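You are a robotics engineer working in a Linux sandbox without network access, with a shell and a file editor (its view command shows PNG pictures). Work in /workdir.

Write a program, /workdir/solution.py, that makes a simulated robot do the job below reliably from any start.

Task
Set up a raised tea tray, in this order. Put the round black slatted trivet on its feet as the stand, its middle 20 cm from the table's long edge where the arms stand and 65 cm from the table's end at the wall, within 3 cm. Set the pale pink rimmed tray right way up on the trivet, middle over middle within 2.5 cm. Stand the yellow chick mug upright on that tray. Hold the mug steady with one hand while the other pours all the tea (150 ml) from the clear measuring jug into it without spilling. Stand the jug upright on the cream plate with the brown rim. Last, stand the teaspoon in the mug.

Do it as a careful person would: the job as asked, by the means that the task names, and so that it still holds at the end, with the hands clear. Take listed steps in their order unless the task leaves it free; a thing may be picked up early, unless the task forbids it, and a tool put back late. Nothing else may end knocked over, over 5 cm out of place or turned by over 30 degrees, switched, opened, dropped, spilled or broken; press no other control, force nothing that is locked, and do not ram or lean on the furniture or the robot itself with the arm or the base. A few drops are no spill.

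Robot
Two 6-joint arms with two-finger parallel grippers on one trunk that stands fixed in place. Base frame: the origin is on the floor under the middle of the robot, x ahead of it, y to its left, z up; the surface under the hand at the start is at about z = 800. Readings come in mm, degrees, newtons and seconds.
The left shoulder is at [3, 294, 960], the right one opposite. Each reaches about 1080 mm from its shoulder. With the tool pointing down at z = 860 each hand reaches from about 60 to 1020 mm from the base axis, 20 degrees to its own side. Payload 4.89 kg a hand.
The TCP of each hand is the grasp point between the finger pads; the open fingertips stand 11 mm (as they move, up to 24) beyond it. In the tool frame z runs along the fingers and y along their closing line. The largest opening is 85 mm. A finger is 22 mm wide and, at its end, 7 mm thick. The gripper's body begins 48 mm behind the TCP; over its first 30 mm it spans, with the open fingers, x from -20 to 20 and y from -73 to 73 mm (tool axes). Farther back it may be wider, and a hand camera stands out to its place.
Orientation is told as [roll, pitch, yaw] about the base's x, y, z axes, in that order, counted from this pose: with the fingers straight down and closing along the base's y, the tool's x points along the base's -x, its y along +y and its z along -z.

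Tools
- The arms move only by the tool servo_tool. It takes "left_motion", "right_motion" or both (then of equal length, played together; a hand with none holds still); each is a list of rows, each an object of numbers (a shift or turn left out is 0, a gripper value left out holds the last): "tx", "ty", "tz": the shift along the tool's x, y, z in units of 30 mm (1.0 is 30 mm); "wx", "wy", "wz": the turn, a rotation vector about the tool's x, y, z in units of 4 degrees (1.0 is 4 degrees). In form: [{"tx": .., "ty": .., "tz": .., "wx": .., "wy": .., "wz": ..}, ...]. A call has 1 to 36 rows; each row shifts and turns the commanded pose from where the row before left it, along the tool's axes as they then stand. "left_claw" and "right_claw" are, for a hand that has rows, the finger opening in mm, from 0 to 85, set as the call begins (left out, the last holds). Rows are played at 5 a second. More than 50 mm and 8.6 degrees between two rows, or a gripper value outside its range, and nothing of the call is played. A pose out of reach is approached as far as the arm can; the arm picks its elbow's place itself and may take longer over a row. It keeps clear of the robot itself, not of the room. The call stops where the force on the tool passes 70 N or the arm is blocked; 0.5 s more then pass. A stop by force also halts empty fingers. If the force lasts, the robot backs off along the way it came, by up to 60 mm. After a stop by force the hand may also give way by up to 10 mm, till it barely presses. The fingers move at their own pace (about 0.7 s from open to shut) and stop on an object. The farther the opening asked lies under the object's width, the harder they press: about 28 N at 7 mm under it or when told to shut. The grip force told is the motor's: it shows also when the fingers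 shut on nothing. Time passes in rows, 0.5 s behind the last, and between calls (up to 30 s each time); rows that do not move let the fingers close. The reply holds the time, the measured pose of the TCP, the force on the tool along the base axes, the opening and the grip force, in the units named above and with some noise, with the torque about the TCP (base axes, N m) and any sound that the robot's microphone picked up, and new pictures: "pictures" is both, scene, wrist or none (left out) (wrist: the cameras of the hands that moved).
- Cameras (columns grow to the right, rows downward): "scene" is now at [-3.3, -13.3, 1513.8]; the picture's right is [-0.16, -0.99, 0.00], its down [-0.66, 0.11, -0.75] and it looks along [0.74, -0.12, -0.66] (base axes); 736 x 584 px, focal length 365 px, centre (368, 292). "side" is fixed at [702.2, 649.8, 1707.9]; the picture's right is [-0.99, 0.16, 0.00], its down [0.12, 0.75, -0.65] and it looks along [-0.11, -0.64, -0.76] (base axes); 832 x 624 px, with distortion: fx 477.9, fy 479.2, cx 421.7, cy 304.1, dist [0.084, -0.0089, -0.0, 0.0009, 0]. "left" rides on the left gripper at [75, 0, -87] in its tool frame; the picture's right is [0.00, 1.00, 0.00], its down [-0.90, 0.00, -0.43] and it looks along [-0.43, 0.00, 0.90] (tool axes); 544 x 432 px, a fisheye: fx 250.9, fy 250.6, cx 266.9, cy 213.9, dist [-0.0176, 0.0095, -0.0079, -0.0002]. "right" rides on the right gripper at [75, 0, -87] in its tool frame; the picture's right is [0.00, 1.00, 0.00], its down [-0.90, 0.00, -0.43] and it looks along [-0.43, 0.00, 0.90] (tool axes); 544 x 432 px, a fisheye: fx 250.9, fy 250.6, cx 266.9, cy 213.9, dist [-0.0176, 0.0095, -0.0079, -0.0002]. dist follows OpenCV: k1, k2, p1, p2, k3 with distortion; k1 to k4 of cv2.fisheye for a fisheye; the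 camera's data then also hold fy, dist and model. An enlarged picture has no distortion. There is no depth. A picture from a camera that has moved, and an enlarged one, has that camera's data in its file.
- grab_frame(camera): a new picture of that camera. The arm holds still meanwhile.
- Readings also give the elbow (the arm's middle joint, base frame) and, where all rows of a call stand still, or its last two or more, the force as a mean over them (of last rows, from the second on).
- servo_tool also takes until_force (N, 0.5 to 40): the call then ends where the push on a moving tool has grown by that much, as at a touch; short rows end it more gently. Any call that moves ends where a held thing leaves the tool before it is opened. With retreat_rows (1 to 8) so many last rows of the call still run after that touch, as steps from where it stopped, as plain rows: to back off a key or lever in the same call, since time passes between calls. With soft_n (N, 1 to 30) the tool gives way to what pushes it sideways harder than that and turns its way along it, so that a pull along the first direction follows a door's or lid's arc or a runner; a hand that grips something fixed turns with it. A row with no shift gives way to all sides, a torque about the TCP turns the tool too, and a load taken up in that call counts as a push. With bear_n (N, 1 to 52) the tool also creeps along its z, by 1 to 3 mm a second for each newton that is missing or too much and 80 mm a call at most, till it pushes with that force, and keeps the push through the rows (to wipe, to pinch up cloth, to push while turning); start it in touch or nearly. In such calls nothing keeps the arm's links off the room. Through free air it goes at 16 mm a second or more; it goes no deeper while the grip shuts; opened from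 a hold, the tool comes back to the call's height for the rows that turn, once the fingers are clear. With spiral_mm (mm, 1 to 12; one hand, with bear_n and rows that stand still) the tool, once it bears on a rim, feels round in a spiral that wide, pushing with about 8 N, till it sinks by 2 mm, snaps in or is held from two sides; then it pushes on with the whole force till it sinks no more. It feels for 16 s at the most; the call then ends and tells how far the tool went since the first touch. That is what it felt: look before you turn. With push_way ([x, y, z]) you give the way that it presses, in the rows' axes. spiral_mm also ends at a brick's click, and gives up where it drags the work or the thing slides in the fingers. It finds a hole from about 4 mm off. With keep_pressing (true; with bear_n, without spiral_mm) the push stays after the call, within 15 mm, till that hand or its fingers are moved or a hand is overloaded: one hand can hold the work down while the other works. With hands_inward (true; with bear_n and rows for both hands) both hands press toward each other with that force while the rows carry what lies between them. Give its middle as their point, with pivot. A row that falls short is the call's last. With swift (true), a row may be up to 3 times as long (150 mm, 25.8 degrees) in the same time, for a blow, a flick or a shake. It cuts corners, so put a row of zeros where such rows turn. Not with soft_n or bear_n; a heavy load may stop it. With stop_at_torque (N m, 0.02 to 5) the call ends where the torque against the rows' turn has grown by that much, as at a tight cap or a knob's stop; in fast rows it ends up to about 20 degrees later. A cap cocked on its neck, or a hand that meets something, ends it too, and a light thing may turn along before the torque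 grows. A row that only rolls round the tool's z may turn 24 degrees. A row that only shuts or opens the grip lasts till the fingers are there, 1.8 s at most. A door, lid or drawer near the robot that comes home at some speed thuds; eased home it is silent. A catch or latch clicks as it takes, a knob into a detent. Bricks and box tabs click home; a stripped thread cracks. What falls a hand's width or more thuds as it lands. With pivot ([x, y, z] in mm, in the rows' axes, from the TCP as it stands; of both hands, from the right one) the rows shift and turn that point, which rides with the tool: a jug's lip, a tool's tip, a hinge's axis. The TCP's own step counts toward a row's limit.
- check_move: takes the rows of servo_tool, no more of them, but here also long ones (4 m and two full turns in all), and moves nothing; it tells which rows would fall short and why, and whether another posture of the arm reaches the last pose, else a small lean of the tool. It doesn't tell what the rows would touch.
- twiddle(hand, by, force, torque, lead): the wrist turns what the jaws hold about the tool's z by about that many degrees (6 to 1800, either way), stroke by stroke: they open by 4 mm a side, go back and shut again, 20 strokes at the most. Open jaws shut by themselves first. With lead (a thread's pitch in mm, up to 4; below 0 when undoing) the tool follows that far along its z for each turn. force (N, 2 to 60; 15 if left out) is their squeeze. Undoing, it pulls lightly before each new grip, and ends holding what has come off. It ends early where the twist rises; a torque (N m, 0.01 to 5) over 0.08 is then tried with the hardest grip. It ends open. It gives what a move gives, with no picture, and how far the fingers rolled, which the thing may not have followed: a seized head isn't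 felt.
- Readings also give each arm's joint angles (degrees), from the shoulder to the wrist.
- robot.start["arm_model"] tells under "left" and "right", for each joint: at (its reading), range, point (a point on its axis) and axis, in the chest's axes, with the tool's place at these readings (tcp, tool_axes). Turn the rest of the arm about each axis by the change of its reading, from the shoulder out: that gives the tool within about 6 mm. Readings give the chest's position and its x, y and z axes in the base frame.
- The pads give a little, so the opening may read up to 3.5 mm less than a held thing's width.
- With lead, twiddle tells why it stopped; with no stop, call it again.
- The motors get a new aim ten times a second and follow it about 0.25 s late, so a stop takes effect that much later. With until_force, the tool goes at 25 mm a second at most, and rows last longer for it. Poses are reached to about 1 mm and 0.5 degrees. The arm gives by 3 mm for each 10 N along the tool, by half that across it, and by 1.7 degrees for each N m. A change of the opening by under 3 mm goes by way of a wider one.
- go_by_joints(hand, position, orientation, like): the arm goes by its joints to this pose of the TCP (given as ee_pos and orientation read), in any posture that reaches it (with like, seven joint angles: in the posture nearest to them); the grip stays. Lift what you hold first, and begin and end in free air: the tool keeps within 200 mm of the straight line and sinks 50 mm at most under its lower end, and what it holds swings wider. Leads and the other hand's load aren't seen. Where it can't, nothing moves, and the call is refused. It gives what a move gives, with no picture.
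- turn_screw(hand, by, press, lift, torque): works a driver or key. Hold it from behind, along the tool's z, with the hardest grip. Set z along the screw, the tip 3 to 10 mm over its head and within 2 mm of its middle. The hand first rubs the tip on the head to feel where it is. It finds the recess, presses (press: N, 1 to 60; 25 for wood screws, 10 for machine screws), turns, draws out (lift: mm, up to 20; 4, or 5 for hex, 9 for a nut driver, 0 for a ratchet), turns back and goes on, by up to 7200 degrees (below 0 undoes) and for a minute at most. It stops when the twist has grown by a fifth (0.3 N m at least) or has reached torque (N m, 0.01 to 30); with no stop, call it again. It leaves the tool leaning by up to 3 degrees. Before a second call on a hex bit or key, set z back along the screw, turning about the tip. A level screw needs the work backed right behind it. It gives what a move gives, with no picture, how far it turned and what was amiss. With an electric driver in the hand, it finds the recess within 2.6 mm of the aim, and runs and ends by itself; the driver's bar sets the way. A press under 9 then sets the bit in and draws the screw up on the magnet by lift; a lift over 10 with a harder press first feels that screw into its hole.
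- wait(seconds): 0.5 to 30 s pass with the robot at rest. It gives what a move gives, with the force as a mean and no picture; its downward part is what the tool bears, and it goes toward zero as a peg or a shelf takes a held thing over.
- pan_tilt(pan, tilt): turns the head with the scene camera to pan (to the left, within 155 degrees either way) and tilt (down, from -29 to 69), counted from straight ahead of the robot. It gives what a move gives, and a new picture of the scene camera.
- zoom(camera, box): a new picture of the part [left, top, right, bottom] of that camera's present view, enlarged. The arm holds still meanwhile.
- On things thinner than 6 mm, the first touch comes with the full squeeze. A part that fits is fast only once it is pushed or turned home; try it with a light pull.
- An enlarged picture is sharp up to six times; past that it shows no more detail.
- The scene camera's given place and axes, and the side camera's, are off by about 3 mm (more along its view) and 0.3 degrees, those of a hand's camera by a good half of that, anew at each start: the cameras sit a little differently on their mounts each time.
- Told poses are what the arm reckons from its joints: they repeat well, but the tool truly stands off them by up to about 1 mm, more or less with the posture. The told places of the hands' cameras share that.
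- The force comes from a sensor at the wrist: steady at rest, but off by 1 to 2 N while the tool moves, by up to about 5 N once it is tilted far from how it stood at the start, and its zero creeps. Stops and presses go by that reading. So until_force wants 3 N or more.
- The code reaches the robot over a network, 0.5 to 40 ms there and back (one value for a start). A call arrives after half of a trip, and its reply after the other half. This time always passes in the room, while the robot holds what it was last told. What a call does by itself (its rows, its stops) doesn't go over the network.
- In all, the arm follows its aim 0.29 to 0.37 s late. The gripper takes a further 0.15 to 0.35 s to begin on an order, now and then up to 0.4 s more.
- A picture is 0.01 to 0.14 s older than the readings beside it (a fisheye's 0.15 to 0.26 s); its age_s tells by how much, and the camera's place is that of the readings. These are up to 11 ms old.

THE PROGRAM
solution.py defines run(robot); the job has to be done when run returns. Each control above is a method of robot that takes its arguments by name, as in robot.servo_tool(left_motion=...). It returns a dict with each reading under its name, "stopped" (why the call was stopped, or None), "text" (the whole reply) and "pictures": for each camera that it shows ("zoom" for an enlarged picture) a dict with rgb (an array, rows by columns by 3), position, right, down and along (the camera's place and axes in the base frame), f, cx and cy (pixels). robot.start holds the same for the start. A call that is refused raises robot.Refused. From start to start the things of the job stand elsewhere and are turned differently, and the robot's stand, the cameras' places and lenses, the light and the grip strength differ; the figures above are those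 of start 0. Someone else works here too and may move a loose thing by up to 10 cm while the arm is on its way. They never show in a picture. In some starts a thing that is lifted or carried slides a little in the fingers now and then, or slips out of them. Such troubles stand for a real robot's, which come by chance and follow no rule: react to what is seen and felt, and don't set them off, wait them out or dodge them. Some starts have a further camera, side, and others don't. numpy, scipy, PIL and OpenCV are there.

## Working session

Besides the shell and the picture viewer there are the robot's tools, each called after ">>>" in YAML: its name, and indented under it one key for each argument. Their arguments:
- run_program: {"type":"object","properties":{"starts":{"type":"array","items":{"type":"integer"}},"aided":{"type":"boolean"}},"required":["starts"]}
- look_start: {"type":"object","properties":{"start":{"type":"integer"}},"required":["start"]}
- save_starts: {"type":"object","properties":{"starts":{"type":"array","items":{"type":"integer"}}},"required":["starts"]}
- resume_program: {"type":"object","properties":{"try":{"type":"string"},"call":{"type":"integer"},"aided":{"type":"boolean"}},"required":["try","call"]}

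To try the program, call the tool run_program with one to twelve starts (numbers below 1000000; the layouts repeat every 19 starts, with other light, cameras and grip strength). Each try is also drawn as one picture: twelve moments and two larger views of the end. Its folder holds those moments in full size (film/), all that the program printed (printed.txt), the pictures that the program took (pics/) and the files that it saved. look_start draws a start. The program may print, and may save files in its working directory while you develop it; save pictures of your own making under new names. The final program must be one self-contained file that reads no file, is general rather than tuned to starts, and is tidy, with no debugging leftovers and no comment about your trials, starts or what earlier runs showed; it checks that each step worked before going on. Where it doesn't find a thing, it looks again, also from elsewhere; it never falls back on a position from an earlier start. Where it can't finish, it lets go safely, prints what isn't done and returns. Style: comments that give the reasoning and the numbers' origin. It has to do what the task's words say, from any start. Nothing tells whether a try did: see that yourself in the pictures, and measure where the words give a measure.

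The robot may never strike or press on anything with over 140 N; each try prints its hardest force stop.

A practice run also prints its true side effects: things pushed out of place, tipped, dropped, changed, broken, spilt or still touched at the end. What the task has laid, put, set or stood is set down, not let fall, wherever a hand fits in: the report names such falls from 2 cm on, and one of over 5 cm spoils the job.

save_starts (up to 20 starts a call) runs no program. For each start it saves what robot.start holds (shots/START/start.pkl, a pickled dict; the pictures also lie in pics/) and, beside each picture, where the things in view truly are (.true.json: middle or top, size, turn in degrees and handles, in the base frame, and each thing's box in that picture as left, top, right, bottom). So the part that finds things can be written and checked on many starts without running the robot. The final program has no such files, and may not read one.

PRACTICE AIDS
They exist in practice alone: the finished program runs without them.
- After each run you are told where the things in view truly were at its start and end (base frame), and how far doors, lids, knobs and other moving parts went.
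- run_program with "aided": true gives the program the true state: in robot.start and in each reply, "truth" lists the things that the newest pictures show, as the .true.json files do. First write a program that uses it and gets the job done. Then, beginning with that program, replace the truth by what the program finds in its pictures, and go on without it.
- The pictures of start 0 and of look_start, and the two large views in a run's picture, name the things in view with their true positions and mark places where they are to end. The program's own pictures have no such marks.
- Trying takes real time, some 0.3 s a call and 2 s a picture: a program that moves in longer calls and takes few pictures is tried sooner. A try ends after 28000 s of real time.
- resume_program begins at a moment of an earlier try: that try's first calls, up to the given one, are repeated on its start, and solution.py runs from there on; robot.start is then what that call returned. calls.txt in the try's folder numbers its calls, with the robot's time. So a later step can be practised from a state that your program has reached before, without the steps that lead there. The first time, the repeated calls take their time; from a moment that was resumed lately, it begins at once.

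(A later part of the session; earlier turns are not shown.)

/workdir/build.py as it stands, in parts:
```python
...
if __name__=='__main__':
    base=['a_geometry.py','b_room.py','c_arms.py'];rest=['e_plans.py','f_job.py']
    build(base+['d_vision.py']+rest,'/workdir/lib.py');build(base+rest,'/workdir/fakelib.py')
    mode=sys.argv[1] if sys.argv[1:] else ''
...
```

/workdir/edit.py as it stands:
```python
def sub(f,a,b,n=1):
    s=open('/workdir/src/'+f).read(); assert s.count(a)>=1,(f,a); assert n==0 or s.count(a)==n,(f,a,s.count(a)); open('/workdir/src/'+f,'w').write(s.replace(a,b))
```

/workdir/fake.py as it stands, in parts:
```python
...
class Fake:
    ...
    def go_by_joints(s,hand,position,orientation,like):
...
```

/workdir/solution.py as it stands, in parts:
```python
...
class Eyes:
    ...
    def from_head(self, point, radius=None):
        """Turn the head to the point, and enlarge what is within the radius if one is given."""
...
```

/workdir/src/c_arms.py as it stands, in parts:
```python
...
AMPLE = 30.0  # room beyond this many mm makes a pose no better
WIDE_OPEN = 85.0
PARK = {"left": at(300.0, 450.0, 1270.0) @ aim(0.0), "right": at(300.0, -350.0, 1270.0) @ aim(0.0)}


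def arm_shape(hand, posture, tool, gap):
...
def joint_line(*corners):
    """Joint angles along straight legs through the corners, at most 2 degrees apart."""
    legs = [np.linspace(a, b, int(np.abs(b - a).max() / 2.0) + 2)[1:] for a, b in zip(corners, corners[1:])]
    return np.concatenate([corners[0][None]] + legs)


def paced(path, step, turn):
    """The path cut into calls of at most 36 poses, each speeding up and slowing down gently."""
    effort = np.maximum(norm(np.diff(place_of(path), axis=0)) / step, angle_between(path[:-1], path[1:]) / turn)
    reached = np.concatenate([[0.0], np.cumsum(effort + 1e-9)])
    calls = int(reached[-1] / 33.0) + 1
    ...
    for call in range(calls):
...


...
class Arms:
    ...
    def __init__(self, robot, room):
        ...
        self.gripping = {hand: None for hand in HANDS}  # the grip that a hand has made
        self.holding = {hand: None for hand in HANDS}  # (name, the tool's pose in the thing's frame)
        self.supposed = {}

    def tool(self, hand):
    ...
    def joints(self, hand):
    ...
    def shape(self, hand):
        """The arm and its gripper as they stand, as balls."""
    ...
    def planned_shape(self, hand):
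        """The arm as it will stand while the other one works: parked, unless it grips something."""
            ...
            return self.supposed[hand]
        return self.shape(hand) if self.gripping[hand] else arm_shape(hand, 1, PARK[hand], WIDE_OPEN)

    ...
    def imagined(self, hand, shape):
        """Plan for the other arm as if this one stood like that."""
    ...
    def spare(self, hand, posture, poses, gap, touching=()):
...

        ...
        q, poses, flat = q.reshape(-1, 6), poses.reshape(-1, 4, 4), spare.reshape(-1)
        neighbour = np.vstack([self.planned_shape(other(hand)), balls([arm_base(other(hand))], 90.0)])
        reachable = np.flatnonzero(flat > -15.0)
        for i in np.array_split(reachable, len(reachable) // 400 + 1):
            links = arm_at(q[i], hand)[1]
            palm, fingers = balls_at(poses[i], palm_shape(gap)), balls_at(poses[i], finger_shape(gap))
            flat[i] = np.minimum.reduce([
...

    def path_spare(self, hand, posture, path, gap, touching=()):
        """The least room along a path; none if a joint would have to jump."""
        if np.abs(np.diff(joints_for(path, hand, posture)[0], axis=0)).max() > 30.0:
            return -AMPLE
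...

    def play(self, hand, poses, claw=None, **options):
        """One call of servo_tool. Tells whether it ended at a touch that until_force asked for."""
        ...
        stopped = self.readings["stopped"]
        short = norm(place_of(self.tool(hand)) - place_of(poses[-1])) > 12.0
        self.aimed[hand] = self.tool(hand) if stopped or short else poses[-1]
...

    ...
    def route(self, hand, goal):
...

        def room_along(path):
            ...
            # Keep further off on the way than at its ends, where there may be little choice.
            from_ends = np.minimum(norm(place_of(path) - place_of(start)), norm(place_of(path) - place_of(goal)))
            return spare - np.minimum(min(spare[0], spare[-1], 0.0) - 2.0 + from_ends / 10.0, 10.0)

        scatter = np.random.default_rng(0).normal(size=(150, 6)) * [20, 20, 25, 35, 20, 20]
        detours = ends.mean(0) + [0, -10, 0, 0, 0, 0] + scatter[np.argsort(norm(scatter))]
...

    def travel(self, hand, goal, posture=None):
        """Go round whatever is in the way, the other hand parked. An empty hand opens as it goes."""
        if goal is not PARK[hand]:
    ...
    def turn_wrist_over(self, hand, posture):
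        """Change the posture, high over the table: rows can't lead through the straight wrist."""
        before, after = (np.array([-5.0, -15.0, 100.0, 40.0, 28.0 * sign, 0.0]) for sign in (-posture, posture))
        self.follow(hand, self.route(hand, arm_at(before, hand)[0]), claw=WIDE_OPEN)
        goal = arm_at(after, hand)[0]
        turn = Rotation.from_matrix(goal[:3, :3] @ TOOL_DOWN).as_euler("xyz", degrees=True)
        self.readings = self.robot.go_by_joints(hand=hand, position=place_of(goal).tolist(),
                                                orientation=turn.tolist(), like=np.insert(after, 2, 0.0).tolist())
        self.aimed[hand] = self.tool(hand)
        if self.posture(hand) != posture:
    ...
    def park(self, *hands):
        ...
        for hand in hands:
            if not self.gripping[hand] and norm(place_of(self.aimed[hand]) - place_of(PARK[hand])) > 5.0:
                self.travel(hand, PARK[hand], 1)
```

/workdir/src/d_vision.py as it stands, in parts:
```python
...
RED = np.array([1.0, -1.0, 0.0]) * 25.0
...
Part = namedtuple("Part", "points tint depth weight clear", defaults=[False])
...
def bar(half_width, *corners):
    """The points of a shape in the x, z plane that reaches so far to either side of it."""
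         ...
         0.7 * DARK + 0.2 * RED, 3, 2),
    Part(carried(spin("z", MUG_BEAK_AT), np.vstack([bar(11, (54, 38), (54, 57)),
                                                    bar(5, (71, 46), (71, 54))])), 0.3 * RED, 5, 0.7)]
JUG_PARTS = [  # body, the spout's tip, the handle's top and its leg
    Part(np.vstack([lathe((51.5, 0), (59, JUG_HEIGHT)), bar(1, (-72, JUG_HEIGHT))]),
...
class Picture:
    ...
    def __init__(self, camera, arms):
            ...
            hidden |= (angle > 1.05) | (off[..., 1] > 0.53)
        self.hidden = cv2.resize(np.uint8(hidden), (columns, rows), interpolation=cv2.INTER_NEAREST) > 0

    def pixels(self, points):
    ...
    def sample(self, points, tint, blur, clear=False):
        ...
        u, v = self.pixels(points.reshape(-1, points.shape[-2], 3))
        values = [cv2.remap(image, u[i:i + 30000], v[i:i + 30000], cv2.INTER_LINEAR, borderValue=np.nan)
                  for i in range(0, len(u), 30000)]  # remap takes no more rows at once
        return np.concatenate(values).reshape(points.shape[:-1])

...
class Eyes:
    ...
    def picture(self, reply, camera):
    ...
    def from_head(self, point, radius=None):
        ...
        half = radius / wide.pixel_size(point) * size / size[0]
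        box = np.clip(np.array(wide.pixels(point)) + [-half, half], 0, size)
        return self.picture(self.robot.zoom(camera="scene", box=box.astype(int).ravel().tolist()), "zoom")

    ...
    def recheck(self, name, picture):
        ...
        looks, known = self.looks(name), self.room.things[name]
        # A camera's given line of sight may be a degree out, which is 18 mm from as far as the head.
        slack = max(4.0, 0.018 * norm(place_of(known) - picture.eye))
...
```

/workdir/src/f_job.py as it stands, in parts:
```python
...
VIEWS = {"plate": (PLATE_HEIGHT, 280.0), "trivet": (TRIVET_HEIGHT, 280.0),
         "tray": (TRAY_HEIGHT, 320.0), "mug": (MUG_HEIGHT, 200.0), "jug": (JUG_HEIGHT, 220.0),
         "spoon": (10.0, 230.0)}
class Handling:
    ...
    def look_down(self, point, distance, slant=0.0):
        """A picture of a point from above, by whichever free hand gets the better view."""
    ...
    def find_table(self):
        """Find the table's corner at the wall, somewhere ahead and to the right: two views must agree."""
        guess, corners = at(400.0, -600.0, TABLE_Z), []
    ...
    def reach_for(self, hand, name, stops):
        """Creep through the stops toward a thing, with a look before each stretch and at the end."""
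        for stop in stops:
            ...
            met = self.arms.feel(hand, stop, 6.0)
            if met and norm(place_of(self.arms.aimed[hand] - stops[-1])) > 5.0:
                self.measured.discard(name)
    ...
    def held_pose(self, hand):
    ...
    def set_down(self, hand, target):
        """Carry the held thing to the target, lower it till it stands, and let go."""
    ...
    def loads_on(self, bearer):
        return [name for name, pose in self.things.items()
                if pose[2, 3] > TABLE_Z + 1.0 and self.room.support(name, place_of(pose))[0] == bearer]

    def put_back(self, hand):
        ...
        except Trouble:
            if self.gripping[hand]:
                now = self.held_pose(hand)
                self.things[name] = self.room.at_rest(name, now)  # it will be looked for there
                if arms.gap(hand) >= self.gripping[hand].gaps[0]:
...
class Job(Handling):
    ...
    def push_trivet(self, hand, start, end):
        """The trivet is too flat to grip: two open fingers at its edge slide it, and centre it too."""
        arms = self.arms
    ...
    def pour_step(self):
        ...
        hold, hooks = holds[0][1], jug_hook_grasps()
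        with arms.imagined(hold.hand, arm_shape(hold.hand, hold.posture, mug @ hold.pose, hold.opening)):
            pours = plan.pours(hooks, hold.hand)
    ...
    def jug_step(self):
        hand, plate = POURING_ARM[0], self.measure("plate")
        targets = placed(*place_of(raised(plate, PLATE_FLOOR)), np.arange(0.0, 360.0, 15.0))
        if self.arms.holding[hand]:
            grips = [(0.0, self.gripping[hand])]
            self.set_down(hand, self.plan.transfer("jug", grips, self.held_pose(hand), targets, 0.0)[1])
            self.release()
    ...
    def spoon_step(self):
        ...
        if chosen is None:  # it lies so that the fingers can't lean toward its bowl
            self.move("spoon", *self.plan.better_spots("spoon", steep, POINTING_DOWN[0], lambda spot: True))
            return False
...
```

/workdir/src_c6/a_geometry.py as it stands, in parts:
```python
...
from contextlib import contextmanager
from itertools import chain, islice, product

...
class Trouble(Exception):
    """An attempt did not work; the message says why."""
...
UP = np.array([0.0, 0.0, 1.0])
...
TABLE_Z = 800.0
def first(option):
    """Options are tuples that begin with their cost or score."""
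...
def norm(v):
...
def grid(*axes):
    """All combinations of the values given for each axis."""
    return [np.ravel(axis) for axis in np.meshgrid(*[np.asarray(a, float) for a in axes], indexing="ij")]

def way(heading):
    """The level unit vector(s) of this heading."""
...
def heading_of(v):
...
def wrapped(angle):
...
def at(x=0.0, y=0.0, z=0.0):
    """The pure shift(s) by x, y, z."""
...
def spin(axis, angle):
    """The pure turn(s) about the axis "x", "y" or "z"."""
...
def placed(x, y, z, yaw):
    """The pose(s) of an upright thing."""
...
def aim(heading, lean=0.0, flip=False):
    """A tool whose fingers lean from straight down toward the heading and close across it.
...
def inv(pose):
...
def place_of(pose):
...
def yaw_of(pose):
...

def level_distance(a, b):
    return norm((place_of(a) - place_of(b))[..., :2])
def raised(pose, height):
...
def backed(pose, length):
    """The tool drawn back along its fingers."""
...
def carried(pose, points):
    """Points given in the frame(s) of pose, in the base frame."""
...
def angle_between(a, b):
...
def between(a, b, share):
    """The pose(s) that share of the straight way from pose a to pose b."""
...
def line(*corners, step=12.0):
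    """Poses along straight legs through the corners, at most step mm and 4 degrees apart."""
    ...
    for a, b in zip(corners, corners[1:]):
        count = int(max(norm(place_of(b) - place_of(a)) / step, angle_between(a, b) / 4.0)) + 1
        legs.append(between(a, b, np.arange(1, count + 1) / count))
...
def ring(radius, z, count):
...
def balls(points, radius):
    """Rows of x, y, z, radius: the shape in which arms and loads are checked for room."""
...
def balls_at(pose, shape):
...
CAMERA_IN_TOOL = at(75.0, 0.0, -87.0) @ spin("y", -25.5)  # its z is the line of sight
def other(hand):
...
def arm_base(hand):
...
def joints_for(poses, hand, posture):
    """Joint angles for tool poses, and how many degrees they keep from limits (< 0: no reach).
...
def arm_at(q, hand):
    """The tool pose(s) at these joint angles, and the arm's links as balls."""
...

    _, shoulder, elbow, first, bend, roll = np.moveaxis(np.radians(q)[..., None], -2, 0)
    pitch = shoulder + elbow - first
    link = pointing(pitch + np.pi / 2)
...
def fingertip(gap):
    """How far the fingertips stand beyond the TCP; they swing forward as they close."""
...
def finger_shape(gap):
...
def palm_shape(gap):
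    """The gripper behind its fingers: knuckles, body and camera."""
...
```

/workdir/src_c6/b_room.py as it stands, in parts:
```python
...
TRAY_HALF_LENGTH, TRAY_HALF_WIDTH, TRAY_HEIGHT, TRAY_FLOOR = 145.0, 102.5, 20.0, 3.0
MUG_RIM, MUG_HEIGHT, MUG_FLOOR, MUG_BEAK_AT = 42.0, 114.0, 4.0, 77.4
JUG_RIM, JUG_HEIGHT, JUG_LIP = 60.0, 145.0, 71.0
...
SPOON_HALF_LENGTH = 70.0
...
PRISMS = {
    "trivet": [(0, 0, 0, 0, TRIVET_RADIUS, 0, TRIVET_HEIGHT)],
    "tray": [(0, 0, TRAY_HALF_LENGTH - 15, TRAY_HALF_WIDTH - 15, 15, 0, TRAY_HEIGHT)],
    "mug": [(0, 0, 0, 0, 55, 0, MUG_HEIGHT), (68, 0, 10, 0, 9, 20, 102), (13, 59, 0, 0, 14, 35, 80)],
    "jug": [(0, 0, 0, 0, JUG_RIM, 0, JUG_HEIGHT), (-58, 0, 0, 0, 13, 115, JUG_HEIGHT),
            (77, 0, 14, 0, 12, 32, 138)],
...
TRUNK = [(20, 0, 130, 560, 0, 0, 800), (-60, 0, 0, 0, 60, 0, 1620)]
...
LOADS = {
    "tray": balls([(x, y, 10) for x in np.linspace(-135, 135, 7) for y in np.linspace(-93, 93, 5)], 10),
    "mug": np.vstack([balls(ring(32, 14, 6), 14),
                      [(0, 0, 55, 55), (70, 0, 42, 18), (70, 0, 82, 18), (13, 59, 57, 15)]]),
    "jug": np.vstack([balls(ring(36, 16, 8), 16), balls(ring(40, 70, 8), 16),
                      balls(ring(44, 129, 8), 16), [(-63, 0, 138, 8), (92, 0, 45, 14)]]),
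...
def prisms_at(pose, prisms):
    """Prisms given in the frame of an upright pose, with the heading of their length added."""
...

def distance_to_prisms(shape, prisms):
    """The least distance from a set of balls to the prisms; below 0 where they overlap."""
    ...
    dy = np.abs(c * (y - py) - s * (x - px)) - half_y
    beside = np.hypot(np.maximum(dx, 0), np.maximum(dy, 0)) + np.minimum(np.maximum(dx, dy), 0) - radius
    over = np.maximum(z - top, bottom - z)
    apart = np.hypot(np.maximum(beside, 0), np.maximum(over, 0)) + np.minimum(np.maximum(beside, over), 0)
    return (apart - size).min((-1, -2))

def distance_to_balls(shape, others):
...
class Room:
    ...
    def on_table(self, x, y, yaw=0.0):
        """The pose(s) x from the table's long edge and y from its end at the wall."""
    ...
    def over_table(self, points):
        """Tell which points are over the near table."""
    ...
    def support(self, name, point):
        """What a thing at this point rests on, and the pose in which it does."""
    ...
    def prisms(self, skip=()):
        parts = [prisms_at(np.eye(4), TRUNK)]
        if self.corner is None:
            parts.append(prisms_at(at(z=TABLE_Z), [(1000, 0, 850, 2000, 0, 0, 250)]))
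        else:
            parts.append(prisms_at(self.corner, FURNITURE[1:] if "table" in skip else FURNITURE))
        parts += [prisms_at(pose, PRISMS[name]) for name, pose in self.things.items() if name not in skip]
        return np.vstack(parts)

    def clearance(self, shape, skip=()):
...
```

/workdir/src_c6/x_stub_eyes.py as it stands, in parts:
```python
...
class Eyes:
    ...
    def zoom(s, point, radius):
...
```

```bash
cd /workdir && cat > thash.py <<'EOF'
import fake,io,contextlib,hashlib
from fake import *
S=Fake.servo_tool;acc=[]
def st(s,**k):
    r=S(s,**k);acc.append(np.round([*r['left_ee_pos'],*r['right_ee_pos'],r['clock']],2));return r
Fake.servo_tool=st
for s in list(range(int(sys.argv[1]),19,2))+list(range(1000+int(sys.argv[1]),1012,2)):
    acc.clear()
    with contextlib.redirect_stdout(io.StringIO()): play(s)
    print(s,hashlib.md5((np.array(acc)+0.0).tobytes()).hexdigest()[:10],flush=True)
EOF
(python thash.py 0 > h0a.txt & python thash.py 1 > h1a.txt; wait); cat h0a.txt h1a.txt | wc -l
cat > src/e_plans.py <<'EOF'


# ------------------------------------------------------------------------------------ planning

APPROACH = 70.0  # the last straight stretch along the fingers, onto a thing and off it again
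HOVER = 25.0  # how high over its place a load stops for a last look before it is lowered
RUN_UP = 15.0  # how far behind the trivet the fingers come down
POINTING_DOWN = [("right", 1), ("left", 1)]  # the arms and postures for a grip from above
POURING_ARM = ("left", -1)
# A load goes at the lowest of these heights that is free, so that it can't fall far if it slips.
CARRY_HEIGHTS = np.array([22.0, 36.0, 50.0, 65.0, 80.0, 110.0, 150.0])
HEADINGS = np.arange(0.0, 360.0, 15.0)

# Ways to take a thing: the tool's poses in the thing's frame, how little each is liked, the opening
# to come with, and the least and the most that the gap may read once the fingers have it.
Grasps = namedtuple("Grasps", "poses costs opening gaps")
Grip = namedtuple("Grip", "hand posture pose opening gaps")


def rim_pinch(angle, radius, height, flare, lean, flip):
    """One finger on either side of a wall that flares outward, the pads' middle at that height."""
    wall = spin("z", angle) @ at(radius, 0, height) @ spin("y", flare)
    return backed(wall @ aim(90.0, lean, flip), 12.0)  # the pads' middle is 12 mm beyond the TCP


def tray_grasps():
    """The middle of a long side, where the tray's weight has the shortest lever."""
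    angle, lean, flip = grid((90, -90), np.arange(-30, 31, 10), (0, 1))
    # The lowest corner of a pad stays 7 mm over the table, clear of the tray's floor too.
    height = 7.0 + 12.0 * np.cos(np.radians(lean)) + 11.0 * np.abs(np.sin(np.radians(lean)))
    poses = rim_pinch(angle, TRAY_HALF_WIDTH - 2.5, height, 15.0, lean, flip)
    return Grasps(poses, 2.0 * np.abs(lean), 22.0, (1.0, 9.0))


def mug_grasps():
    """The rim, away from the handle: the body is wider than the gripper opens."""
    angle, lean, flip = grid(np.arange(45, 316, 15), np.arange(-40, 41, 10), (0, 1))
    poses = rim_pinch(angle, MUG_RIM - 3.0, MUG_HEIGHT - 12.0, 0.0, lean, flip)
    return Grasps(poses, 0.6 * np.abs(lean), 36.0, (2.0, 14.0))


def jug_rim_grasps():
    """The rim between handle and spout; good for moving the jug, though not for pouring."""
    angle, lean, flip = grid(np.r_[45:136:15, 225:316:15], np.arange(-40, 41, 10), (0, 1))
    poses = rim_pinch(angle, JUG_RIM - 2.0, JUG_HEIGHT - 15.0, 4.0, lean, flip)
    return Grasps(poses, 0.6 * np.abs(lean), 36.0, (1.0, 12.0))


def jug_hook_grasps():
    """From the side, one finger through the handle just under its top, as a hand holds a jug.

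    The pads lie flat on the handle's 10 mm thick leg, 96 mm from the jug's axis. The TCP stops
    9 mm short of the leg's middle, or the inner knuckle would meet the jug's wall.
    """
    heading, lean = grid((-90, 90), (90, 75))
    poses = backed(at(96.0, 0.0, 104.0) @ aim(heading, lean, True), 9.0)
    return Grasps(poses, 90.0 - lean, 33.0, (6.0, 18.0))


def mug_handle_grasps():
    """Across the outermost part of the handle, from the side and above, leaving the mouth free."""
    lean, flip = grid((50, 60), (0, 1))
    return Grasps(at(82.0, 0.0, 72.0) @ aim(180.0, lean, flip), lean - 50.0, 45.0, (8.0, 24.0))


def spoon_grasps(leans, rolls=(0,)):
    """Across the handle 25 mm behind the middle, where it arches off the table.

    A pad's lowest corner is on the table. A lean above 0 points the fingers toward the bowl.
    A roll about the handle reaches further, but one pad then stands higher: a last resort.
    """
    lean, roll, flip = grid(leans, rolls, (0, 1))
    corner = at(-11.0 * np.sign(lean) * (1 - 2 * flip), 0.0, -fingertip(0.0))
    height = 0.5 + 21.0 * np.abs(np.sin(np.radians(roll)))  # an open finger's back is 21 mm out
    poses = at(-25.0, 0.0, height) @ spin("x", roll) @ aim(0.0, lean, flip) @ corner
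    return Grasps(poses, 20.0 * np.abs(roll), 28.0, (1.0, 13.0))


FROM_ABOVE = {"tray": tray_grasps(), "mug": mug_grasps(), "jug": jug_rim_grasps(),
              "spoon": spoon_grasps(range(-40, 41, 10), (0, -6, 6, -12, 12))}


def pour_path(mug, heading):
    """The jug's poses from upright beside the mug to empty, its spout toward the heading.

    Tea 23 mm deep reaches the lip at a tilt of about 68 degrees and is gone by 90. So by 62 the
    lip is in its place, 20 mm over the rim and 12 mm short of the axis to allow for the stream's
    throw. Before that it is further back and higher, to keep the jug off the mug and the tray.
    """
    tilt = np.arange(0.0, 106.0)
    early = np.clip(1.0 - tilt / 62.0, 0.0, 1.0)
    lip = at(-12.0 - 78.0 * early, 0.0, MUG_HEIGHT + 20.0 + 62.0 * np.sqrt(early * (2.0 - early)))
    jug_from_lip = placed(-JUG_LIP, 0.0, -JUG_HEIGHT, 180.0)
    return placed(*place_of(mug), heading) @ lip @ spin("y", tilt) @ jug_from_lip


def joint_travel(grip, start, ends):
    """The cost of going from one tool pose to others: a tenth of the largest turn of a joint."""
    q = joints_for(np.concatenate([ends, [start]]), grip.hand, grip.posture)[0]
    return 0.1 * np.abs(q[:-1] - q[-1]).max(-1)


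class Planner:
    """Chooses among the ways to look at, take and carry a thing. The lowest cost wins."""

    def __init__(self, arms, room):
        self.arms, self.room = arms, room

    def effort(self, hand, posture, poses):
        """How far the joints have to go; changing the posture counts as a long way."""
        apart = np.abs(joints_for(poses, hand, posture)[0] - self.arms.joints(hand)).max(-1)
        return 0.1 * apart + 20.0 * (posture != self.arms.posture(hand))

    def viewpoint(self, hand, point, distance, slant):
        """The cost and the tool pose of the best view down on a point, at about that slant."""
        tilt, heading, roll = grid(range(0, 49, 12), range(0, 360, 30), range(0, 360, 30))
        sight = at(*point) @ spin("z", heading) @ spin("y", 180.0 - tilt) @ spin("z", roll)
        # The point shows 10 degrees off the picture's middle, on the side away from the fingers.
        poses = backed(sight, distance) @ spin("y", -10.0) @ inv(CAMERA_IN_TOOL)
        spare = self.arms.spare(hand, 1, poses, WIDE_OPEN)
        costs = np.abs(tilt - slant) - 0.5 * spare + self.effort(hand, 1, poses)
        costs[spare < 5.0] = np.inf
        return costs.min(), poses[costs.argmin()]

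    def room_to_grip(self, name, hand, posture, tools, opening):
        """The room to spare for coming to these tool poses along the fingers, or leaving them."""
        touching, before = (name, "table"), backed(tools, APPROACH)
        return np.minimum(self.arms.spare(hand, posture, tools, opening, touching),
                          self.arms.spare(hand, posture, before, WIDE_OPEN, touching))

    def grips(self, name, pose, grasps, arms):
        """The grips that reach a thing in this pose, with their costs, the best first."""
        found, tools = [], pose @ grasps.poses
        for hand, posture in arms:
            spare = self.room_to_grip(name, hand, posture, tools, grasps.opening)
            costs = grasps.costs - 2.0 * spare + self.effort(hand, posture, tools)
            found += [(costs[i], Grip(hand, posture, grasps.poses[i], grasps.opening, grasps.gaps))
                      for i in np.flatnonzero(spare >= 0)]
        return sorted(found, key=first)

    def courses(self, start, end):
        """Poses on the table from start to end: straight, then bowed, turning either way round."""
        leg = (place_of(end) - place_of(start)) * [1, 1, 0]
        short = wrapped(yaw_of(end) - yaw_of(start))
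        for bow, turn in product((0, 70, -70, 150, -150), (short, short - 360.0 * np.sign(short))):
            count = int(max((norm(leg) + 2 * abs(bow)) / 12.0, abs(turn) / 4.0)) + 2
            share = np.linspace(0, 1, count)
            aside = np.outer(bow * np.sin(np.pi * share), way(heading_of(leg) + 90.0))
            spots = place_of(start) + np.outer(share, leg) + aside
            if not bow or self.room.over_table(spots).all():  # a load that slips has to land on it
                yield placed(spots[:, 0], spots[:, 1], TABLE_Z, yaw_of(start) + turn * share)

    def carry_path(self, name, grip, start, end):
        """The tool's path that takes an upright thing low over the table to the end, or None."""
        arm, gap = (grip.hand, grip.posture), grip.gaps[1]
        clear = 30.0 if name == "tray" else 20.0  # a tray held by its rim sags on the far side
        for course in self.courses(start, end):
            layers = raised(course[:, None], CARRY_HEIGHTS)
            q, free = joints_for(layers @ grip.pose, *arm)
            if free.max(1).min() < 0 or np.abs(np.diff(q[:, 2], axis=0)).max() > JOINT_JUMP:
                continue
            room = self.room.clearance(balls_at(layers, LOADS[name]), (name,))
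            # It may stand close by the wall; then the room asked for grows as it comes away.
            away = np.linspace(0.0, 0.2 * level_distance(start, end), len(course))[:, None] - 1.0
            needed = np.minimum(room[0].max() + away, room[-1].max() + away[::-1])
            fits = room >= np.minimum(clear, needed)
            fits &= self.arms.spare(*arm, layers @ grip.pose, gap, (name,)) >= 0
            if not fits.any(1).all():
                continue
            heights = uniform_filter1d(maximum_filter1d(CARRY_HEIGHTS[fits.argmax(1)], 7), 7)
            aloft = raised(course, heights)
            path = np.concatenate([line(start, aloft[0]), aloft, line(aloft[-1], end)]) @ grip.pose
            if self.arms.path_spare(*arm, path, gap, (name, "table")) >= 0:
                return path
        return None

    def transfer(self, name, grips, start, targets, costs):
        """The best of the grips with the best of the target poses that it can be carried to."""
        options = []
        for cost, grip in grips[:80]:
            tools = targets @ grip.pose
            spare = self.room_to_grip(name, grip.hand, grip.posture, tools, grip.opening)
            total = cost + costs - 2.0 * spare + joint_travel(grip, start @ grip.pose, tools)
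            best = np.argsort(np.where(spare >= 0, total, np.inf))[:12]
            options += [(total[i], grip, targets[i]) for i in best if spare[i] >= 0]
        for _, grip, target in sorted(options, key=first)[:60]:
            if self.carry_path(name, grip, start, raised(target, HOVER)) is not None:
                return grip, target
        raise Trouble(f"no grip takes the {name} to its place")

    def free_spots(self, name):
        """Upright poses on the bare table, and their costs, to set a thing down in."""
        here = self.room.things[name]
        x, y, yaw = grid(range(110, 540, 60), range(200, 1130, 60), range(0, 360, 30))
        spots = self.room.on_table(x, y, yaw)
        room = self.room.clearance(balls_at(spots, LOADS[name]), (name, "table"))
        apart = level_distance(spots, here) + angle_between(spots, here)
        costs = 0.1 * apart - 0.3 * np.minimum(room, 100.0)
        return spots[room > 30.0], costs[room > 30.0]

    def better_spots(self, name, wanted, arm, works=lambda spot: True):
        """Poses on the table, and their costs, from which one of the wanted grasps works."""
        spots, costs = self.free_spots(name)
        tools = spots[:, None] @ wanted.poses
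        spare = self.room_to_grip(name, *arm, tools, wanted.opening).max(1, initial=0.0)
        costs = np.where(spare > 15.0, costs - 3.0 * spare, np.inf)
        good = [i for i in np.argsort(costs)[:40] if np.isfinite(costs[i]) and works(spots[i])]
        if not good:
            raise Trouble(f"no place on the table gives a better hold on the {name}")
        # Where no grip gets it that far, a spot on the way will do for now.
        best = spots[good[0]]
        poor = 200.0 + level_distance(spots, best) + 0.5 * angle_between(spots, best)
        rest = np.argsort(poor)[:300]
        return np.concatenate([spots[good], spots[rest]]), np.concatenate([costs[good], poor[rest]])

    def push(self, trivet, goal):
        """The hand, and its poses at both ends, for pushing the trivet to the goal.

        Where no hand gets behind it, or something is in its way, it is first pushed aslant.
        """
        # Fingers 85 apart meet the edge 79.3 behind the middle; their front corners are put there,
        # level with the ring. They may stand askew of the course and lean, to get by things.
        askew, lean, flip = grid((0, -15, 15), (0, 15, -15, -30), (0, 1))
        corners = at(-79.3 + 8.0 * np.tan(np.radians(np.minimum(lean, 0.0))), 0.0, 9.0)
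        tool_from_corners = aim(0.0, lean, flip) @ at(11.0 - 22.0 * flip, 0.0, -11.0)
        behind = spin("z", askew) @ corners @ tool_from_corners
        costs, touching = np.abs(askew) + 2.0 * np.abs(lean), ("trivet", "table")
        leg = place_of(goal) - place_of(trivet)
        for veer in (0.0, 25.0, -25.0, 50.0, -50.0, 75.0, -75.0):
            course = placed(*place_of(trivet), heading_of(leg) + veer)
            length = norm(leg) if veer == 0.0 else 50.0
            swept = balls_at(line(course, course @ at(length))[1:], LOADS["trivet"])
            if self.room.clearance(swept, touching).min() < 0:
                continue
            options = []
            for (hand, posture), i in product(POINTING_DOWN, range(len(behind))):
                start, end = course @ at(np.array([-RUN_UP, length])) @ behind[i]
                path = line(raised(start, APPROACH), start, end)
                spare = self.arms.path_spare(hand, posture, path, WIDE_OPEN, touching)
                if spare >= 0:
                    cost = costs[i] - 2.0 * spare + self.effort(hand, posture, start)
                    options.append((cost, hand, start, end))
            if options:
                return min(options, key=first)[1:]
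        raise Trouble("no hand can push the trivet toward its place")

    def pours(self, hooks, holder):
        """The ways to pour with these grasps: (cost, the grasp's index, the jug's poses)."""
        found = []
        for heading in HEADINGS:
            path = pour_path(self.room.things["mug"], heading)
            jug = balls_at(path[::3], LOADS["jug"])
            room = min(distance_to_balls(jug, self.arms.planned_shape(holder)).min() - 15.0,
                       self.room.clearance(jug, ("jug", "mug")).min() - 5.0)
            for i, tools in enumerate(path[::3] @ hooks.poses[:, None]):
                spare = self.arms.path_spare(*POURING_ARM, tools, hooks.gaps[1], ("jug",))
                if min(room, spare) >= 0:
                    found.append((-3.0 * min(room, spare), i, path))
        return found

    def pour_from(self, jug, hooks, pours):
        """The best grip on a jug in this pose, and the pour that it can be carried to, or None."""
        options = [(cost + extra + 0.1 * abs(wrapped(yaw_of(path[0]) - yaw_of(jug))), grip, path)
                   for cost, grip in self.grips("jug", jug, hooks, [POURING_ARM])
                   for extra, i, path in pours if np.array_equal(hooks.poses[i], grip.pose)]
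        for _, grip, path in sorted(options, key=first)[:8]:
            if self.carry_path("jug", grip, jug, path[0]) is not None:
                return grip, path
        return None

    def room_to_lower(self, grip, tools, height, touching):
        """The room to spare at these tool poses and that much higher."""
        both = np.stack([tools, raised(tools, height)])
        return self.arms.spare(grip.hand, grip.posture, both, grip.opening, touching).min(0)

    def spoon_into_mug(self, grips):
        """The best of the grips on the spoon and the tool's pose in the mug, or None."""
        # Bowl down and 12 degrees off the vertical, with the fingers coming in over the middle.
        floor = placed(*place_of(raised(self.room.things["mug"], MUG_FLOOR)), HEADINGS)
        targets = floor @ at(10.0) @ spin("y", 78.0) @ at(-SPOON_HALF_LENGTH, 0.0, -8.0)
        options = []
        for cost, grip in grips:
            tools, start = targets @ grip.pose, self.room.things["spoon"] @ grip.pose
            spare = self.room_to_lower(grip, tools, MUG_HEIGHT + HOVER, ("mug",))
            costs = cost - 2.0 * spare + joint_travel(grip, start, tools)
            options += [(costs[i], grip, tools[i]) for i in np.flatnonzero(spare >= 0)]
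        return min(options, key=first)[1:] if options else None

    def spoon_way(self, grip, goal):
        """The tool's stops on the way from where the spoon lay to over its place in the mug.

        Level, the spoon has only the last few mm of the fingertips to hold it; hanging, it has the
        length of its handle. So it is turned bowl down low over the bare table, not over the tray.
        """
        spots, costs = self.free_spots("spoon")
        low = at(*(place_of(spots) - place_of(self.room.things["mug"]) + 35.0 * UP).T) @ goal
        costs[self.room_to_lower(grip, low, MUG_HEIGHT, ("spoon",)) <= 15.0] = np.inf
        turned, over = low[costs.argmin()], raised(goal, MUG_HEIGHT + HOVER)
        return [turned, raised(turned, MUG_HEIGHT), over] if np.isfinite(costs.min()) else [over]
EOF
python - <<'EOF'
from edit import sub
sub('a_geometry.py','''    return [np.ravel(axis) for axis in np.meshgrid(*[np.asarray(a, float) for a in axes], indexing="ij")]''',
'''    return [np.ravel(axis).astype(float) for axis in np.meshgrid(*axes, indexing="ij")]''')
sub('a_geometry.py','from itertools import chain, islice, product','from itertools import islice, product')
sub('a_geometry.py','''    _, shoulder, elbow, first, bend, roll = np.moveaxis(np.radians(q)[..., None], -2, 0)
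    pitch = shoulder + elbow - first''','''    _, shoulder, elbow, nod, bend, roll = np.moveaxis(np.radians(q)[..., None], -2, 0)
    pitch = shoulder + elbow - nod''')
f='b_room.py'
sub(f,'''(68, 0, 10, 0, 9, 20, 102), (13, 59, 0, 0, 14, 35, 80)],''','''(68, 0, 10, 0, 9, 20, 102),
            (13, 59, 0, 0, 14, 35, 80)],''')
sub(f,'''    "tray": balls([(x, y, 10) for x in np.linspace(-135, 135, 7) for y in np.linspace(-93, 93, 5)], 10),''',
'''    "trivet": balls(ring(82, 10, 24), 8),
    "tray": balls(list(product(np.linspace(-135, 135, 7), np.linspace(-93, 93, 5), [10])), 10),''')
sub(f,'''def distance_to_prisms(''','''def from_corner(a, b):
    """The distance from a square corner of points that are a and b outside of its two sides."""
    return np.hypot(np.maximum(a, 0), np.maximum(b, 0)) + np.minimum(np.maximum(a, b), 0)


def distance_to_prisms(''')
sub(f,'''    beside = np.hypot(np.maximum(dx, 0), np.maximum(dy, 0)) + np.minimum(np.maximum(dx, dy), 0) - radius
    over = np.maximum(z - top, bottom - z)
    apart = np.hypot(np.maximum(beside, 0), np.maximum(over, 0)) + np.minimum(np.maximum(beside, over), 0)
''','''    apart = from_corner(from_corner(dx, dy) - radius, np.maximum(z - top, bottom - z))
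''')
sub(f,'''        parts = [prisms_at(np.eye(4), TRUNK)]
        if self.corner is None:
''','''        """All that is in the way, but for what is named. The table may be named too."""
        parts = [prisms_at(np.eye(4), TRUNK)]
        if self.corner is None:  # till the table is found, anything may stand ahead of the robot
''')
sub(f,'''        parts += [prisms_at(pose, PRISMS[name]) for name, pose in self.things.items() if name not in skip]''',
'''        parts += [prisms_at(pose, PRISMS[name])
                  for name, pose in self.things.items() if name not in skip]''')
f='c_arms.py'
sub(f,'''WIDE_OPEN = 85.0
''','''WIDE_OPEN = 85.0
JOINT_JUMP = 30.0  # a joint that turns further between two poses of a path is flipping over
''')
sub(f,'axis=0)).max() > 30.0:','axis=0)).max() > JOINT_JUMP:')
sub(f,'''    legs = [np.linspace(a, b, int(np.abs(b - a).max() / 2.0) + 2)[1:] for a, b in zip(corners, corners[1:])]''',
'''    legs = [np.linspace(a, b, int(np.abs(b - a).max() / 2.0) + 2)[1:]
            for a, b in zip(corners, corners[1:])]''')
sub(f,'''/ step, angle_between(path[:-1], path[1:]) / turn)''','''/ step,
                        angle_between(path[:-1], path[1:]) / turn)''')
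sub(f,'''# (name, the tool's pose in the thing's frame)''','''# a load's name, and the tool's pose on it''')
sub(f,'''        self.supposed = {}
''','''        self.supposed = {}  # the shapes that arms are imagined to have
''')
sub(f,'''        return self.shape(hand) if self.gripping[hand] else arm_shape(hand, 1, PARK[hand], WIDE_OPEN)''',
'''        if self.gripping[hand]:
            return self.shape(hand)
        return arm_shape(hand, 1, PARK[hand], WIDE_OPEN)''')
sub(f,'''        neighbour = np.vstack([self.planned_shape(other(hand)), balls([arm_base(other(hand))], 90.0)])''',
'''        neighbour = np.vstack([self.planned_shape(other(hand)), [*arm_base(other(hand)), 90.0]])''')
sub(f,'''        for i in np.array_split(reachable, len(reachable) // 400 + 1):
            links = arm_at(q[i], hand)[1]
            palm, fingers = balls_at(poses[i], palm_shape(gap)), balls_at(poses[i], finger_shape(gap))''',
'''        for i in np.array_split(reachable, len(reachable) // 400 + 1):  # in parts, to save memory
            links, palm = arm_at(q[i], hand)[1], balls_at(poses[i], palm_shape(gap))
            fingers = balls_at(poses[i], finger_shape(gap))''')
sub(f,'''            from_ends = np.minimum(norm(place_of(path) - place_of(start)), norm(place_of(path) - place_of(goal)))
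''','''            from_ends = np.minimum(distance(path, start), distance(path, goal))
''')
sub('a_geometry.py','''def level_distance(a, b):''','''def distance(a, b):
    return norm(place_of(a) - place_of(b))


def level_distance(a, b):''')
sub('a_geometry.py','max(norm(place_of(b) - place_of(a)) / step','max(distance(a, b) / step')
sub(f,'''        short = norm(place_of(self.tool(hand)) - place_of(poses[-1])) > 12.0''','''        short = distance(self.tool(hand), poses[-1]) > 12.0  # a load bends the arm by a few mm''')
sub(f,'''"""Go round whatever is in the way, the other hand parked. An empty hand opens as it goes."""''','''"""Go round whatever is in the way, the other hand parked. An empty hand opens meanwhile."""''')
sub(f,'''        before, after = (np.array([-5.0, -15.0, 100.0, 40.0, 28.0 * sign, 0.0]) for sign in (-posture, posture))
''','''        before, after = (np.array([-5.0, -15.0, 100.0, 40.0, 28.0 * sign, 0.0])
                         for sign in (-posture, posture))
''')
sub(f,'''        self.readings = self.robot.go_by_joints(hand=hand, position=place_of(goal).tolist(),
                                                orientation=turn.tolist(), like=np.insert(after, 2, 0.0).tolist())''',
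'''        self.readings = self.robot.go_by_joints(
            hand=hand, position=place_of(goal).tolist(), orientation=turn.tolist(),
            like=np.insert(after, 2, 0.0).tolist())''')
sub(f,'norm(place_of(self.aimed[hand]) - place_of(PARK[hand])) > 5.0','distance(self.aimed[hand], PARK[hand]) > 5.0')
sub(f,'''        scatter = np.random.default_rng(0)''','''        # Straight if that is free; else over the top, or by one of a scatter of stops in between.
        scatter = np.random.default_rng(0)''')
f='d_vision.py'
sub(f,'''    Part(carried(spin("z", MUG_BEAK_AT), np.vstack([bar(11, (54, 38), (54, 57)),
                                                    bar(5, (71, 46), (71, 54))])), 0.3 * RED, 5, 0.7)]''',
'''    Part(carried(spin("z", MUG_BEAK_AT),
                 np.vstack([bar(11, (54, 38), (54, 57)), bar(5, (71, 46), (71, 54))])),
         0.3 * RED, 5, 0.7)]''')
sub(f,'''        self.hidden = cv2.resize(np.uint8(hidden), (columns, rows), interpolation=cv2.INTER_NEAREST) > 0''',
'''        hidden = cv2.resize(np.uint8(hidden), (columns, rows), interpolation=cv2.INTER_NEAREST)
        self.hidden = hidden > 0''')
sub(f,'''        values = [cv2.remap(image, u[i:i + 30000], v[i:i + 30000], cv2.INTER_LINEAR, borderValue=np.nan)
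                  for i in range(0, len(u), 30000)]  # remap takes no more rows at once
''','''        batch = 30000  # remap takes no more rows at once
        values = [cv2.remap(image, u[i:i + batch], v[i:i + batch], cv2.INTER_LINEAR,
                            borderValue=np.nan) for i in range(0, len(u), batch)]
''')
sub(f,'''        box = np.clip(np.array(wide.pixels(point)) + [-half, half], 0, size)
        return self.picture(self.robot.zoom(camera="scene", box=box.astype(int).ravel().tolist()), "zoom")''',
'''        box = np.clip(np.array(wide.pixels(point)) + [-half, half], 0, size).astype(int)
        return self.picture(self.robot.zoom(camera="scene", box=box.ravel().tolist()), "zoom")''')
sub(f,"# A camera's given line of sight may be a degree out, which is 18 mm from as far as the head.","# A camera's given line of sight may be a degree out: 18 mm from as far off as the head.")
f='f_job.py'
sub(f,'''"""Find the table's corner at the wall, somewhere ahead and to the right: two views must agree."""''','''"""Find the table's corner at the wall, ahead and to the right. Two views must agree."""''')
sub(f,'''"""Creep through the stops toward a thing, with a look before each stretch and at the end."""''','''"""Creep through the stops toward a thing, looking before each stretch and at the end."""''')
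sub(f,'met and norm(place_of(self.arms.aimed[hand] - stops[-1])) > 5.0','met and distance(self.arms.aimed[hand], stops[-1]) > 5.0')
sub(f,'''        return [name for name, pose in self.things.items()
                if pose[2, 3] > TABLE_Z + 1.0 and self.room.support(name, place_of(pose))[0] == bearer]''',
'''        return [name for name, pose in self.things.items() if pose[2, 3] > TABLE_Z + 1.0
                and self.room.support(name, place_of(pose))[0] == bearer]''')
sub(f,'''"""The trivet is too flat to grip: two open fingers at its edge slide it, and centre it too."""''','''"""The trivet is too flat to grip: two open fingers at its edge slide it and centre it."""''')
sub(f,'''        with arms.imagined(hold.hand, arm_shape(hold.hand, hold.posture, mug @ hold.pose, hold.opening)):''',
'''        holder = arm_shape(hold.hand, hold.posture, mug @ hold.pose, hold.opening)
        with arms.imagined(hold.hand, holder):''')
sub(f,'''            self.set_down(hand, self.plan.transfer("jug", grips, self.held_pose(hand), targets, 0.0)[1])''',
'''            _, target = self.plan.transfer("jug", grips, self.held_pose(hand), targets, 0.0)
            self.set_down(hand, target)''')
sub(f,', POINTING_DOWN[0], lambda spot: True))',', POINTING_DOWN[0]))')
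sub(f,'PLATE_FLOOR)), np.arange(0.0, 360.0, 15.0))','PLATE_FLOOR)), HEADINGS)')
EOF
grep -n "distance" src/[c-f]_*.py | grep -v -E "level_distance|distance_to|distance\(" 
```

```text
31
src/e_plans.py:114:    def viewpoint(self, hand, point, distance, slant):
src/e_plans.py:119:        poses = backed(sight, distance) @ spin("y", -10.0) @ inv(CAMERA_IN_TOOL)
src/f_job.py:32:    def look_down(self, point, distance, slant=0.0):
src/f_job.py:34:        cost, pose, hand = min(((*self.plan.viewpoint(hand, point, distance, slant), hand)
src/f_job.py:37:            return self.eyes.from_head(point, distance)
src/f_job.py:94:        top, distance = VIEWS[name]
src/f_job.py:97:                picture = self.look_down(point + top * UP, distance + 2.0 * slant, slant)
```

```bash
cd /workdir && python - <<'EOF'
from edit import sub
sub('e_plans.py','def viewpoint(self, hand, point, distance, slant)','def viewpoint(self, hand, point, standoff, slant)')
sub('e_plans.py','backed(sight, distance)','backed(sight, standoff)')
f='f_job.py'
sub(f,'def look_down(self, point, distance, slant=0.0)','def look_down(self, point, standoff, slant)')
sub(f,'viewpoint(hand, point, distance, slant)','viewpoint(hand, point, standoff, slant)')
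sub(f,'from_head(point, distance)','from_head(point, standoff)')
sub(f,'top, distance = VIEWS','top, standoff = VIEWS')
sub(f,'UP, distance + 2.0','UP, standoff + 2.0')
EOF
python build.py; awk 'length>100{print FILENAME": "$0}' src/[a-f]_*.py; (python thash.py 0 > h0b.txt 2>&1 & python thash.py 1 > h1b.txt 2>&1; wait); diff h0a.txt h0b.txt; diff h1a.txt h1b.txt; echo compared
cat > lint.py <<'EOF'
import ast,sys,re,collections
src=open('/workdir/solution.py').read();t=ast.parse(src)
used=collections.Counter(n.id for n in ast.walk(t) if isinstance(n,ast.Name) and isinstance(n.ctx,ast.Load))
used.update(n.attr for n in ast.walk(t) if isinstance(n,ast.Attribute) and isinstance(n.ctx,ast.Load))
for n in ast.walk(t):
    names=[]
    if isinstance(n,(ast.FunctionDef,ast.ClassDef)): names=[n.name]
    elif isinstance(n,(ast.Import,ast.ImportFrom)): names=[(a.asname or a.name) for a in n.names]
    elif isinstance(n,ast.Name) and isinstance(n.ctx,ast.Store): names=[n.id]
    elif isinstance(n,ast.Attribute) and isinstance(n.ctx,ast.Store): names=[n.attr]
    for x in names:
        if not used[x] and x not in('_','run','__init__'): print('unused',x,n.lineno)
for f in ast.walk(t):
    if isinstance(f,ast.FunctionDef):
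        loads={n.id for n in ast.walk(f) if isinstance(n,ast.Name) and isinstance(n.ctx,ast.Load)}
        for x in {n.id for n in ast.walk(f) if isinstance(n,ast.Name) and isinstance(n.ctx,ast.Store)}|{a.arg for a in f.args.args}:
            if x not in loads and x not in('_','self'): print('unused local',f.name,x)
print(len(src.splitlines()),'lines; longest',max(map(len,src.splitlines())),'; dev marks',len(re.findall('dbg|DEV',src)))
EOF
python build.py final; python lint.py; python build.py dev
```

```text
compared
1680 lines; longest 100 ; dev marks 0
```

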